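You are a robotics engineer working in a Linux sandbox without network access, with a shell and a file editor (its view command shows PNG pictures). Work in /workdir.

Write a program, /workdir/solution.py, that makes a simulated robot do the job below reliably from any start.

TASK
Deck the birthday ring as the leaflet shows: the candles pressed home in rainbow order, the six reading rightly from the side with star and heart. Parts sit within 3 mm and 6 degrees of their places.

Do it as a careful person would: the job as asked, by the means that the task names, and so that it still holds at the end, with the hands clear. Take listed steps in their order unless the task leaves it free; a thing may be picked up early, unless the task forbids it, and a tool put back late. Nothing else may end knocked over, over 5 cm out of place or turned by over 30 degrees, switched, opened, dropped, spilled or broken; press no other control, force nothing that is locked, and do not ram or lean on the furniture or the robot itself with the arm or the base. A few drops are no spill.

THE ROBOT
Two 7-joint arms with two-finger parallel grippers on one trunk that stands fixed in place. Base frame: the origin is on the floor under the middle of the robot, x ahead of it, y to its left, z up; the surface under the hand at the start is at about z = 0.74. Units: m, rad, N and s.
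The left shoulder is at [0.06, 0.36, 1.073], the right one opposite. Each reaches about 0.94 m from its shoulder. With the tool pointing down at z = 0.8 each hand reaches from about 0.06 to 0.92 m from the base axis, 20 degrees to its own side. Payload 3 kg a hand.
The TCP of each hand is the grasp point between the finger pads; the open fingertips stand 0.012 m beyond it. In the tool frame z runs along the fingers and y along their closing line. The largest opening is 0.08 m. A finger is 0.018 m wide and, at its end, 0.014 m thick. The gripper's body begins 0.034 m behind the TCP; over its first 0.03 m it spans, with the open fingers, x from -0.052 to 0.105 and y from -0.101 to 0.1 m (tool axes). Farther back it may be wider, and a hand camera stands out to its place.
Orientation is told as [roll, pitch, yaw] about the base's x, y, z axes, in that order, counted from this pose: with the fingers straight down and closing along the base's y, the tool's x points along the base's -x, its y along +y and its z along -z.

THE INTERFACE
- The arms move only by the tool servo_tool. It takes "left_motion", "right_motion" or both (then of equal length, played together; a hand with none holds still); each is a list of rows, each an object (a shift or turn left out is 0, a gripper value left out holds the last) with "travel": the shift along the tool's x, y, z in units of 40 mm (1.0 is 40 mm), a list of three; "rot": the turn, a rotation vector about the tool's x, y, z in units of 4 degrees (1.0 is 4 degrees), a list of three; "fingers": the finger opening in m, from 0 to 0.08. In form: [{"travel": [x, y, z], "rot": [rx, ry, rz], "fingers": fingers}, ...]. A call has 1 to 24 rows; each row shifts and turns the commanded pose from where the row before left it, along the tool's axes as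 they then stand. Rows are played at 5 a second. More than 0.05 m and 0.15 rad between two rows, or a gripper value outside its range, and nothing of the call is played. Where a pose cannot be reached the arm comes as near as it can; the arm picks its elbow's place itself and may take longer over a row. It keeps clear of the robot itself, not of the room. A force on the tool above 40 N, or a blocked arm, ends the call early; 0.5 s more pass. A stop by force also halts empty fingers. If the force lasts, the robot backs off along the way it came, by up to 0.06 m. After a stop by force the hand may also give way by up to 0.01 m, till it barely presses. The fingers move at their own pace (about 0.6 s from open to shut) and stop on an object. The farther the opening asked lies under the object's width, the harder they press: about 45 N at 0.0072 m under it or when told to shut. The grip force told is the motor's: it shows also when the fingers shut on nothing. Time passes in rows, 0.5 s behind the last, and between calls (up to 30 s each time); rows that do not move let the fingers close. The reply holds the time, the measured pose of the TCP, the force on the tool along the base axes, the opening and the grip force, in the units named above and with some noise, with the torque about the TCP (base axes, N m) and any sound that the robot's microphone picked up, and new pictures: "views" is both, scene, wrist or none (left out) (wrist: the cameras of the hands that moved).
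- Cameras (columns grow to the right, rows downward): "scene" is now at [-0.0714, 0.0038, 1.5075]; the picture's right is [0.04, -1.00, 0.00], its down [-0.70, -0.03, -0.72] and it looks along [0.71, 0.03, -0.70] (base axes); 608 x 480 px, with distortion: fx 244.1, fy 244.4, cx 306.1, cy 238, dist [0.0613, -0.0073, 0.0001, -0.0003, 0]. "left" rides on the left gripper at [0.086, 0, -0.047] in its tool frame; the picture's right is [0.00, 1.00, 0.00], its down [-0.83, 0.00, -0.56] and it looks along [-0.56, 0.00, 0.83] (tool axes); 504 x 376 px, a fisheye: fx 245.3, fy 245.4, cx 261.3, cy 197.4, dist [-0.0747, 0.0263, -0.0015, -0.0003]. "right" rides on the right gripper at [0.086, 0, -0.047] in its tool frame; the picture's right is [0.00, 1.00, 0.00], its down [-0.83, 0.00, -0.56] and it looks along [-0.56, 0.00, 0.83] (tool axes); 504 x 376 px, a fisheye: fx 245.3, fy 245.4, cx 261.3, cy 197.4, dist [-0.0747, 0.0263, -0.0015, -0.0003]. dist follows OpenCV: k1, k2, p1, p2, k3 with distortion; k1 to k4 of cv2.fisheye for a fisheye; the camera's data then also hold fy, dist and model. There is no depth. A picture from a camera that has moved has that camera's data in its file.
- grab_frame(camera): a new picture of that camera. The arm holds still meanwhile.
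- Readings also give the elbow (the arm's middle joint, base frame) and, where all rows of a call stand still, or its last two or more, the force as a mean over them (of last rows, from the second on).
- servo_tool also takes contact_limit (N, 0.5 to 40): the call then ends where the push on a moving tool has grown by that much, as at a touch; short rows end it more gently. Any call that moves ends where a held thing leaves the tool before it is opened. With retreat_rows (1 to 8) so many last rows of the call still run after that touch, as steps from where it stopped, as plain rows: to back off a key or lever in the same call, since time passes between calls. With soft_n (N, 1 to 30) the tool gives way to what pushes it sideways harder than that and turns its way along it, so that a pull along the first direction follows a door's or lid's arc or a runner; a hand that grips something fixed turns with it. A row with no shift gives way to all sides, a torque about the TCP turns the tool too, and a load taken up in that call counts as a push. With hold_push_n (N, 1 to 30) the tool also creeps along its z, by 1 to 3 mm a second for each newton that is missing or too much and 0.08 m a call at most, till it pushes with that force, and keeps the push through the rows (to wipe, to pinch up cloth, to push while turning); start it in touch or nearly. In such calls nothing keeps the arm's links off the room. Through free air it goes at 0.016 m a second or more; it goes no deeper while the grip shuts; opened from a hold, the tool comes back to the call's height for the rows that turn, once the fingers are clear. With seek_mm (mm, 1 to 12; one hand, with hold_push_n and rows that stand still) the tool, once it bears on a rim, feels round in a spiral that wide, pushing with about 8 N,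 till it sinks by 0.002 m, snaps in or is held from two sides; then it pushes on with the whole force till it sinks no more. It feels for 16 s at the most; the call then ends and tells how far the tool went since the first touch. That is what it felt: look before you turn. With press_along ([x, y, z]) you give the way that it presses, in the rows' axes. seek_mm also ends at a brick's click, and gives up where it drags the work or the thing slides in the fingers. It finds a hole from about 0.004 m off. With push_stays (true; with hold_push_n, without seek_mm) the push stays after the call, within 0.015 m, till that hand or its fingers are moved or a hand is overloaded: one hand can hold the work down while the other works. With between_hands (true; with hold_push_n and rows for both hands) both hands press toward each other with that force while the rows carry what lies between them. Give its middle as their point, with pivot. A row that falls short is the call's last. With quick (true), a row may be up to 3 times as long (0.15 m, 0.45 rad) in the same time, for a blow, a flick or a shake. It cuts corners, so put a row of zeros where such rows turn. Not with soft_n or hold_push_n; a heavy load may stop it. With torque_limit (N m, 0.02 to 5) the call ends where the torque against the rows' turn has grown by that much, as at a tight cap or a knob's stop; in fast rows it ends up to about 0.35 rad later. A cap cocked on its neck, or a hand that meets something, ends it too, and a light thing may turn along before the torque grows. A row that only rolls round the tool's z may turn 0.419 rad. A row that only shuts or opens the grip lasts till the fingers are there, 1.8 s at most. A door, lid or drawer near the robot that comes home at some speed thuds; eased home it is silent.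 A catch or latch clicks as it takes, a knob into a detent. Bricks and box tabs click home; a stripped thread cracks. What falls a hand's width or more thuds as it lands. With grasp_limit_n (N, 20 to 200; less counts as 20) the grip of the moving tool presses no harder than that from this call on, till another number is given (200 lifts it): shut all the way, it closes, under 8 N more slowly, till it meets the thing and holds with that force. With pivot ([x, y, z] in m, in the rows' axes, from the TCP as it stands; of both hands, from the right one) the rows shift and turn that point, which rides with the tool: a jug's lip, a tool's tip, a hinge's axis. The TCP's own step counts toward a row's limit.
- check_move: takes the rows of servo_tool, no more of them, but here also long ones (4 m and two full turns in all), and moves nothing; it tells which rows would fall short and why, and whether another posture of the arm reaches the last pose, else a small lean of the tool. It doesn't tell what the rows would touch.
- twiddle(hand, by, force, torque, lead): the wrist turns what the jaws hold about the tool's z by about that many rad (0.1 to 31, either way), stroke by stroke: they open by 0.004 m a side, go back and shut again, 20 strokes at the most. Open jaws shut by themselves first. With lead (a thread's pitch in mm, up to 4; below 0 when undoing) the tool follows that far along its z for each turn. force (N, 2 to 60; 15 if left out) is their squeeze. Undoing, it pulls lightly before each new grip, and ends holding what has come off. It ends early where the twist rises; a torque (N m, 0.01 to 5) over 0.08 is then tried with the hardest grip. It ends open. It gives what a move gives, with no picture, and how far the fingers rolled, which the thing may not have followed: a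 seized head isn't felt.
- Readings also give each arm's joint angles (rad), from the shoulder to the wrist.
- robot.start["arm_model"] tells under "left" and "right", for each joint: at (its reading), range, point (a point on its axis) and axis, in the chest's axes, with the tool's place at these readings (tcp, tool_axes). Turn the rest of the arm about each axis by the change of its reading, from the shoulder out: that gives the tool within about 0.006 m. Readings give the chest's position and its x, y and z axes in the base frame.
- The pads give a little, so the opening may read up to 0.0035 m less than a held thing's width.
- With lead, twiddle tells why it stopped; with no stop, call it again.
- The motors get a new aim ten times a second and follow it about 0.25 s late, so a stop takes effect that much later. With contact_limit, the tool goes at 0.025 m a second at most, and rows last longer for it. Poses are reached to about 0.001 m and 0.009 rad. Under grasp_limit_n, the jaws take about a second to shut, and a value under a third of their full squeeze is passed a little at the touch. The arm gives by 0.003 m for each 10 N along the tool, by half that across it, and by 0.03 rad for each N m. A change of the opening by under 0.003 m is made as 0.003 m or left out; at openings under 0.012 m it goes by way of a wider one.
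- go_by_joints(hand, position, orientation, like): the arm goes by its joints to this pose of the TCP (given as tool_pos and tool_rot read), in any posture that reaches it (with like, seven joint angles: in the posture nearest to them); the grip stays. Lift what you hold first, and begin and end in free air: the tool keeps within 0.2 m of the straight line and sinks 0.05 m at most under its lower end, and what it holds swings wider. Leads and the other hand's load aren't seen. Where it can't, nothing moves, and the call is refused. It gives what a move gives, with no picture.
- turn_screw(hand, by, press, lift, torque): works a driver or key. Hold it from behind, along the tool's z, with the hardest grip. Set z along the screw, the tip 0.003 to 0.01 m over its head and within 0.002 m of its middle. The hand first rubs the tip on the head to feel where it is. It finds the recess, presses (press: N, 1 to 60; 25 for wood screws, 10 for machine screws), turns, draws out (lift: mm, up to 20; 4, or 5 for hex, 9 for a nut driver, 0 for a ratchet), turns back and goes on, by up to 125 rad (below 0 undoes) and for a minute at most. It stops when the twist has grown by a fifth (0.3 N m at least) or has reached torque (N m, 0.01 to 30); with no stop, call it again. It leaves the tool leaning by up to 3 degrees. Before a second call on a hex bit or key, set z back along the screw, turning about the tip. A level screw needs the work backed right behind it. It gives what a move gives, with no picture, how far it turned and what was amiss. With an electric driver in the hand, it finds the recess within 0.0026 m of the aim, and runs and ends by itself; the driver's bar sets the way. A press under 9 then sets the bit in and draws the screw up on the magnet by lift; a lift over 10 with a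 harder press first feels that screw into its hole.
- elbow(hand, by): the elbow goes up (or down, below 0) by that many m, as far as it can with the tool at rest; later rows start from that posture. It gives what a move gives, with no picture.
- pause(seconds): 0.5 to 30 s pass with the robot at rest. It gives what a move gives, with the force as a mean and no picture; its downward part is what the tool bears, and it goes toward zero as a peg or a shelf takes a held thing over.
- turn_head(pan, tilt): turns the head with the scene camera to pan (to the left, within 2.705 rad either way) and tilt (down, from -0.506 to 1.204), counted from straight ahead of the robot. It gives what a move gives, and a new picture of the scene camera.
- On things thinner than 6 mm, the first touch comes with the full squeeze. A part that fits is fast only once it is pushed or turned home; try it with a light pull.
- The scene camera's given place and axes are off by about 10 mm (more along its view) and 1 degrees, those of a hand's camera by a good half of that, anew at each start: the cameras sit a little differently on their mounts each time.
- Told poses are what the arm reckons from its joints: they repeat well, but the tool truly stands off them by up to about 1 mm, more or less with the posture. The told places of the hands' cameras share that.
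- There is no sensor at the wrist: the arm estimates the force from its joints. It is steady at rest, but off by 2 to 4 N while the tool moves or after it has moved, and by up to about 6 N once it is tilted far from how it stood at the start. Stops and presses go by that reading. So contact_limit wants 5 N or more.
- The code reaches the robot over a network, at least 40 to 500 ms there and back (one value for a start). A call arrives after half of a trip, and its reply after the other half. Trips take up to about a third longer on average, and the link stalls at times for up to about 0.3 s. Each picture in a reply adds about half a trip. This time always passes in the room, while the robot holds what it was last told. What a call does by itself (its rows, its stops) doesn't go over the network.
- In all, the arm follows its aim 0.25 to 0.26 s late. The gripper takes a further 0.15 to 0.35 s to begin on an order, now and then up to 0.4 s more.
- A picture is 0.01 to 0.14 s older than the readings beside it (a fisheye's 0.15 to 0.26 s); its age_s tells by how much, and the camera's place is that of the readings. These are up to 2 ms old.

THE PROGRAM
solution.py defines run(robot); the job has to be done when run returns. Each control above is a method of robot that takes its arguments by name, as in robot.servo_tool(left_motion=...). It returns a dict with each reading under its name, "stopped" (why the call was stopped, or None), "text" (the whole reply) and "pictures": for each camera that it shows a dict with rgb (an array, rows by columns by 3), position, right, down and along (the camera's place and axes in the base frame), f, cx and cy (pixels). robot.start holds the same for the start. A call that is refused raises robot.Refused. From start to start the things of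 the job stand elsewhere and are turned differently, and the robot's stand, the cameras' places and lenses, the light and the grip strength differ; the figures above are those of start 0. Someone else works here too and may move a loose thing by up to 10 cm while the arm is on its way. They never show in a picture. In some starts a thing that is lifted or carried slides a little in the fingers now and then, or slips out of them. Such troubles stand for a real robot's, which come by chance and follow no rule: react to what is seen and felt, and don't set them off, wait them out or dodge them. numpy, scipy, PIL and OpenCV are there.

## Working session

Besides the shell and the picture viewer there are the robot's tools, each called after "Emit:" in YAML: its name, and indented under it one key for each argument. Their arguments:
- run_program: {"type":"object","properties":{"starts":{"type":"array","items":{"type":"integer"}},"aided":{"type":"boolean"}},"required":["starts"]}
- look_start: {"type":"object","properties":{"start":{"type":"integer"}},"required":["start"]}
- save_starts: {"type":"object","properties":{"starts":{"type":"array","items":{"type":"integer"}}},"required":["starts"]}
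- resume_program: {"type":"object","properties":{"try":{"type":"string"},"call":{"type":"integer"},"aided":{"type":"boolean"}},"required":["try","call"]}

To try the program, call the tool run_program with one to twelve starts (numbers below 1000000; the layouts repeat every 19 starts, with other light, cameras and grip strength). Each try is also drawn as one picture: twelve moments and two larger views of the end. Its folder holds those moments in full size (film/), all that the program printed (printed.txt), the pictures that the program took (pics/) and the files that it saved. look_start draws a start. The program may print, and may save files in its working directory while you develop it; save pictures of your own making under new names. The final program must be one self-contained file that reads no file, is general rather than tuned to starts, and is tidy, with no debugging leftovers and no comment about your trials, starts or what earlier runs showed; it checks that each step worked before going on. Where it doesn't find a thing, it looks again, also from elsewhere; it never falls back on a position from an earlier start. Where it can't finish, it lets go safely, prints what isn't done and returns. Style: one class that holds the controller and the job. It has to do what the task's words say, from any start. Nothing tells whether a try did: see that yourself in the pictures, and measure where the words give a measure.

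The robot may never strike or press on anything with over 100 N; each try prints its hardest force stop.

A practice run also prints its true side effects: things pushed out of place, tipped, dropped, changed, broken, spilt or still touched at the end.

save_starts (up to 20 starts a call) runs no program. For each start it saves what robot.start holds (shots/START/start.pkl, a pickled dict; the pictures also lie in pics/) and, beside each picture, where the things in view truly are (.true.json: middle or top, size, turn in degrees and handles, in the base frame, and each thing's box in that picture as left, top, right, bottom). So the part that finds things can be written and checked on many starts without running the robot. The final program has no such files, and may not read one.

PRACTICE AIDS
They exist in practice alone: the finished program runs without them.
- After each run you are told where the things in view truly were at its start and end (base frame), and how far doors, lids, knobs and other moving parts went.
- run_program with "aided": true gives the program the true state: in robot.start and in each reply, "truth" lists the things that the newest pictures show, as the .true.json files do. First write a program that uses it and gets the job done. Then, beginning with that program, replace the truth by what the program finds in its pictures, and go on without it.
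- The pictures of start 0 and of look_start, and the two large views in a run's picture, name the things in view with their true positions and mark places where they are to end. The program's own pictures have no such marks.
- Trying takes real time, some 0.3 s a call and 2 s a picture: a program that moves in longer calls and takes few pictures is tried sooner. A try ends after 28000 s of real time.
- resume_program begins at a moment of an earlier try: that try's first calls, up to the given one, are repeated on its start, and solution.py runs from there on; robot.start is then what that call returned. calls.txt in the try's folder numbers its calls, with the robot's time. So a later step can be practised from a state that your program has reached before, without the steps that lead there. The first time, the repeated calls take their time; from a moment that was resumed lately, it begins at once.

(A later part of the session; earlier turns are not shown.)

View /workdir/v/a.png

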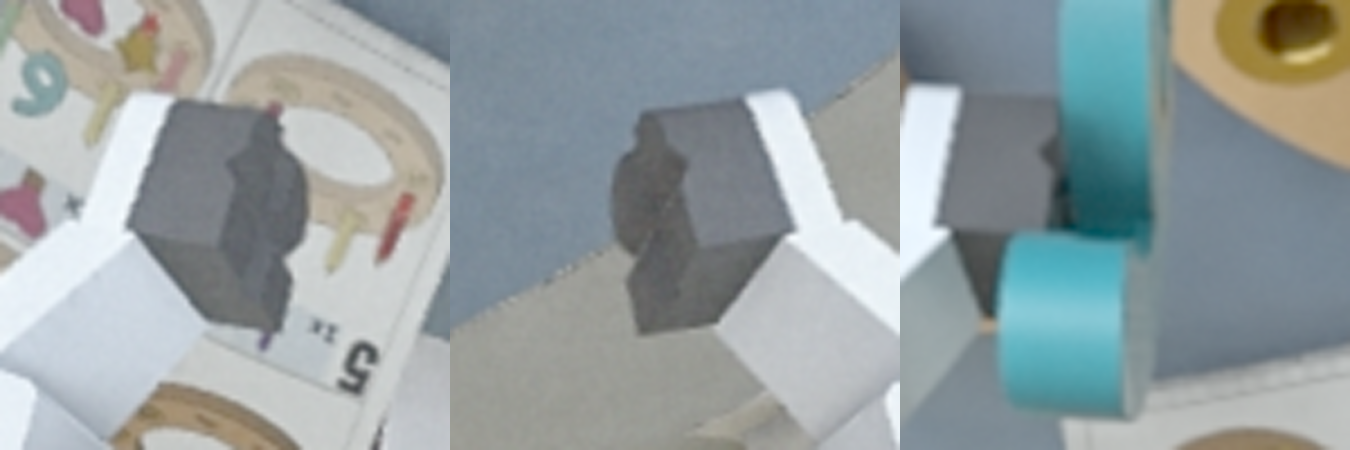

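```bash
cd /workdir && sed -n '/^TRANSFER orange/,/^TRANSFER blue/p' runs/013_start8/trace.txt | cut -c1-200 | sed -n '7,36p'; grep -B3 -A3 -h "left the tool" runs/006_start*/printed.txt | cut -c1-160 | head -30
```

```text
  ~1 r <721.2 -179.2 878.7 y-135.2 l19.7> F[-0.2, -0.7, 1.0] w0.0321 t218   
  ~11 r <722.7 -178.1 824.1 y-135.1 l20.0> F[-1.4, -1.1, 0.9] w0.0321 t221 {'contact_limit': 8}  
  ~1 r <721.6 -179.0 824.2 y-135.1 l20.0> F[-0.9, -1.3, 0.2] w0.0321 t222   
  ~3 r <721.5 -178.7 824.3 y-134.8 l19.7> F[0.0, -1.2, -0.2] w0.0150 t224   
  ~1 r <721.5 -178.7 824.3 y-134.8 l19.8> F[0.1, -1.2, -0.1] w0.0150 t225 pic31  
    fit orange <721.6 -178.6 750.7 y0.0 l0.2> met 0.83
  ~12 r <720.9 -179.3 875.5 y-134.8 l19.7> F[-0.8, -0.2, -2.4] w0.0000 t227  stopped in row 5 (right hand): the held thing left the tool; the commanded pose is now the measured one 
  ~1 r <720.9 -179.3 875.5 y-134.8 l19.8> F[-0.7, -1.1, -1.9] w0.0000 t228 pic32  
    fit orange <720.5 -179.2 801.9 y0.0 l0.2> met 0.33
    fit orange <720.6 -179.3 765.8 y0.2 l0.4> met 0.60
  held <24.8 -0.0 69.3 y-133.0 l19.9> moved None
  PUT_BACK orange <721.6 -178.6 750.7 y0.0 l0.2> 0.032
   ~3 r <720.9 -179.3 875.5 y-134.8 l19.8> F[-0.8, -1.2, -1.9] w0.0321 t230   
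   ~1 r <720.9 -179.2 878.6 y-134.8 l19.8> F[0.0, -0.6, -1.9] w0.0321 t231   
  put_back orange -> None
 pick orange -> False
transfer orange -> False
FIND [orange] [[0.721, -0.179, 0.879],[0.722, -0.179, 0.75]]
 ~17 r <684.3 -162.7 959.6 y155.0 l0.2> F[0.2, -1.9, -0.3] w0.0801 t235   
 ~1 r <684.4 -162.6 959.5 y155.1 l0.2> F[0.2, -2.1, -0.3] w0.0801 t236 pic33  
 ~13 r <698.2 -211.6 960.4 y-124.5 l0.1> F[-0.5, 1.6, -0.3] w0.0801 t240   
 ~1 r <698.2 -211.7 960.3 y-124.7 l0.1> F[-0.3, 1.1, -1.0] w0.0801 t241 pic34  
   fit orange <721.1 -179.4 749.9 y0.0 l0.1> met 0.72
 locate orange  True <721.1 -179.4 749.9 y0.0 l0.1>
find  -> None
plan blue -> plan(right blue 0.1)
plan orange -> plan(right orange 1.6)
TRANSFER orange plan(right orange 1.6)
 PICK orange plan(right orange 1.6)
  ~8 r <721.8 -179.5 879.0 y-134.8 l20.3> F[-0.7, -0.2, 0.4] w0.0321 t244   
yellow grip 32.1 lift [ 0  0 27] t0 w0.0150 | carried [ 0  0 26] t0 w0.0150 | dz 0.6 | heard: snap | F [-8.5, -8.9, 27.2] dz -0.7 | F [2.0, -1.1, 1.6] [0.75, 0.
STOP stopped in row 9 (right hand): the force on the tool changed by as much as was asked; the commanded pose now lies on the row's line, as far along as the to
green grip 31.8 lift [ 1  0 26] t0 w0.0150 | carried [ 0  0 26] t0 w0.0150 | dz 0.7 | heard: snap | F [-8.6, -7.6, 26.5] dz -0.8 | F [0.0, 1.9, 2.4] [0.75, 0.84
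STOP stopped in row 3 (right hand): the held thing left the tool; the commanded pose is now the measured one
orange grip 31.5 lift [  0   0 156] t1 w0.0000 | carried [-245  -30  163] t0 w0.0000 [0.75, 0.845] 0 t 134.3
STOP stopped in row 9 (right hand): the force on the tool changed by as much as was asked; the commanded pose now lies on the row's line, as far along as the to
blue grip 32.1 lift [ 0  0 26] t0 w0.0150 | carried [ 1  0 27] t0 w0.0150 | dz 1.4 | heard: snap | F [-9.4, -7.0, 26.4] dz -0.2 | F [-3.3, 0.7, 1.5] [0.75, 0.84
--
blue grip 34.5 lift [ 0  0 26] t0 w0.0150 | carried [ 0  0 26] t0 w0.0150 | dz 0.7 | heard: snap | F [-6.2, -5.4, 26.2] dz -0.5 | F [1.1, 1.3, 0.6] [0.75, 0.845
STOP stopped in row 9 (right hand): the force on the tool changed by as much as was asked; the commanded pose now lies on the row's line, as far along as the to
red grip 35.0 lift [ 0 -1 27] t0 w0.0150 | carried [ 0  0 26] t1 w0.0150 | dz 1.2 | heard: snap | F [-8.8, -6.2, 27.9] dz 0.0 | F [-0.4, -2.4, 0.6] [0.75, 0.845
STOP stopped in row 3 (right hand): the held thing left the tool; the commanded pose is now the measured one
purple grip 35.2 lift [ -1   1 162] t0 w0.0000 | carried [-222 -107  162] t0 w0.0000 [0.75, 0.845] 0 t 217.5
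star grip 34.8 lift [ 0  0 20] t0 w0.0080 | carried [-2 -1 21] t0 w0.0080 | dz -0.5 | F [-6.3, 3.9, 14.6] dz -0.7 | F [-0.5, 1.3, 2.4] [0.75, 0.821] 0 t 252.5
STOP stopped in row 3 (left hand): the held thing left the tool; the commanded pose is now the measured one
heart grip 34.6 lift [  1   0 177] t1 w0.0000 | carried [ 288 -134  178] t1 w0.0000 [0.75, 0.816] 1 t 272.1
```

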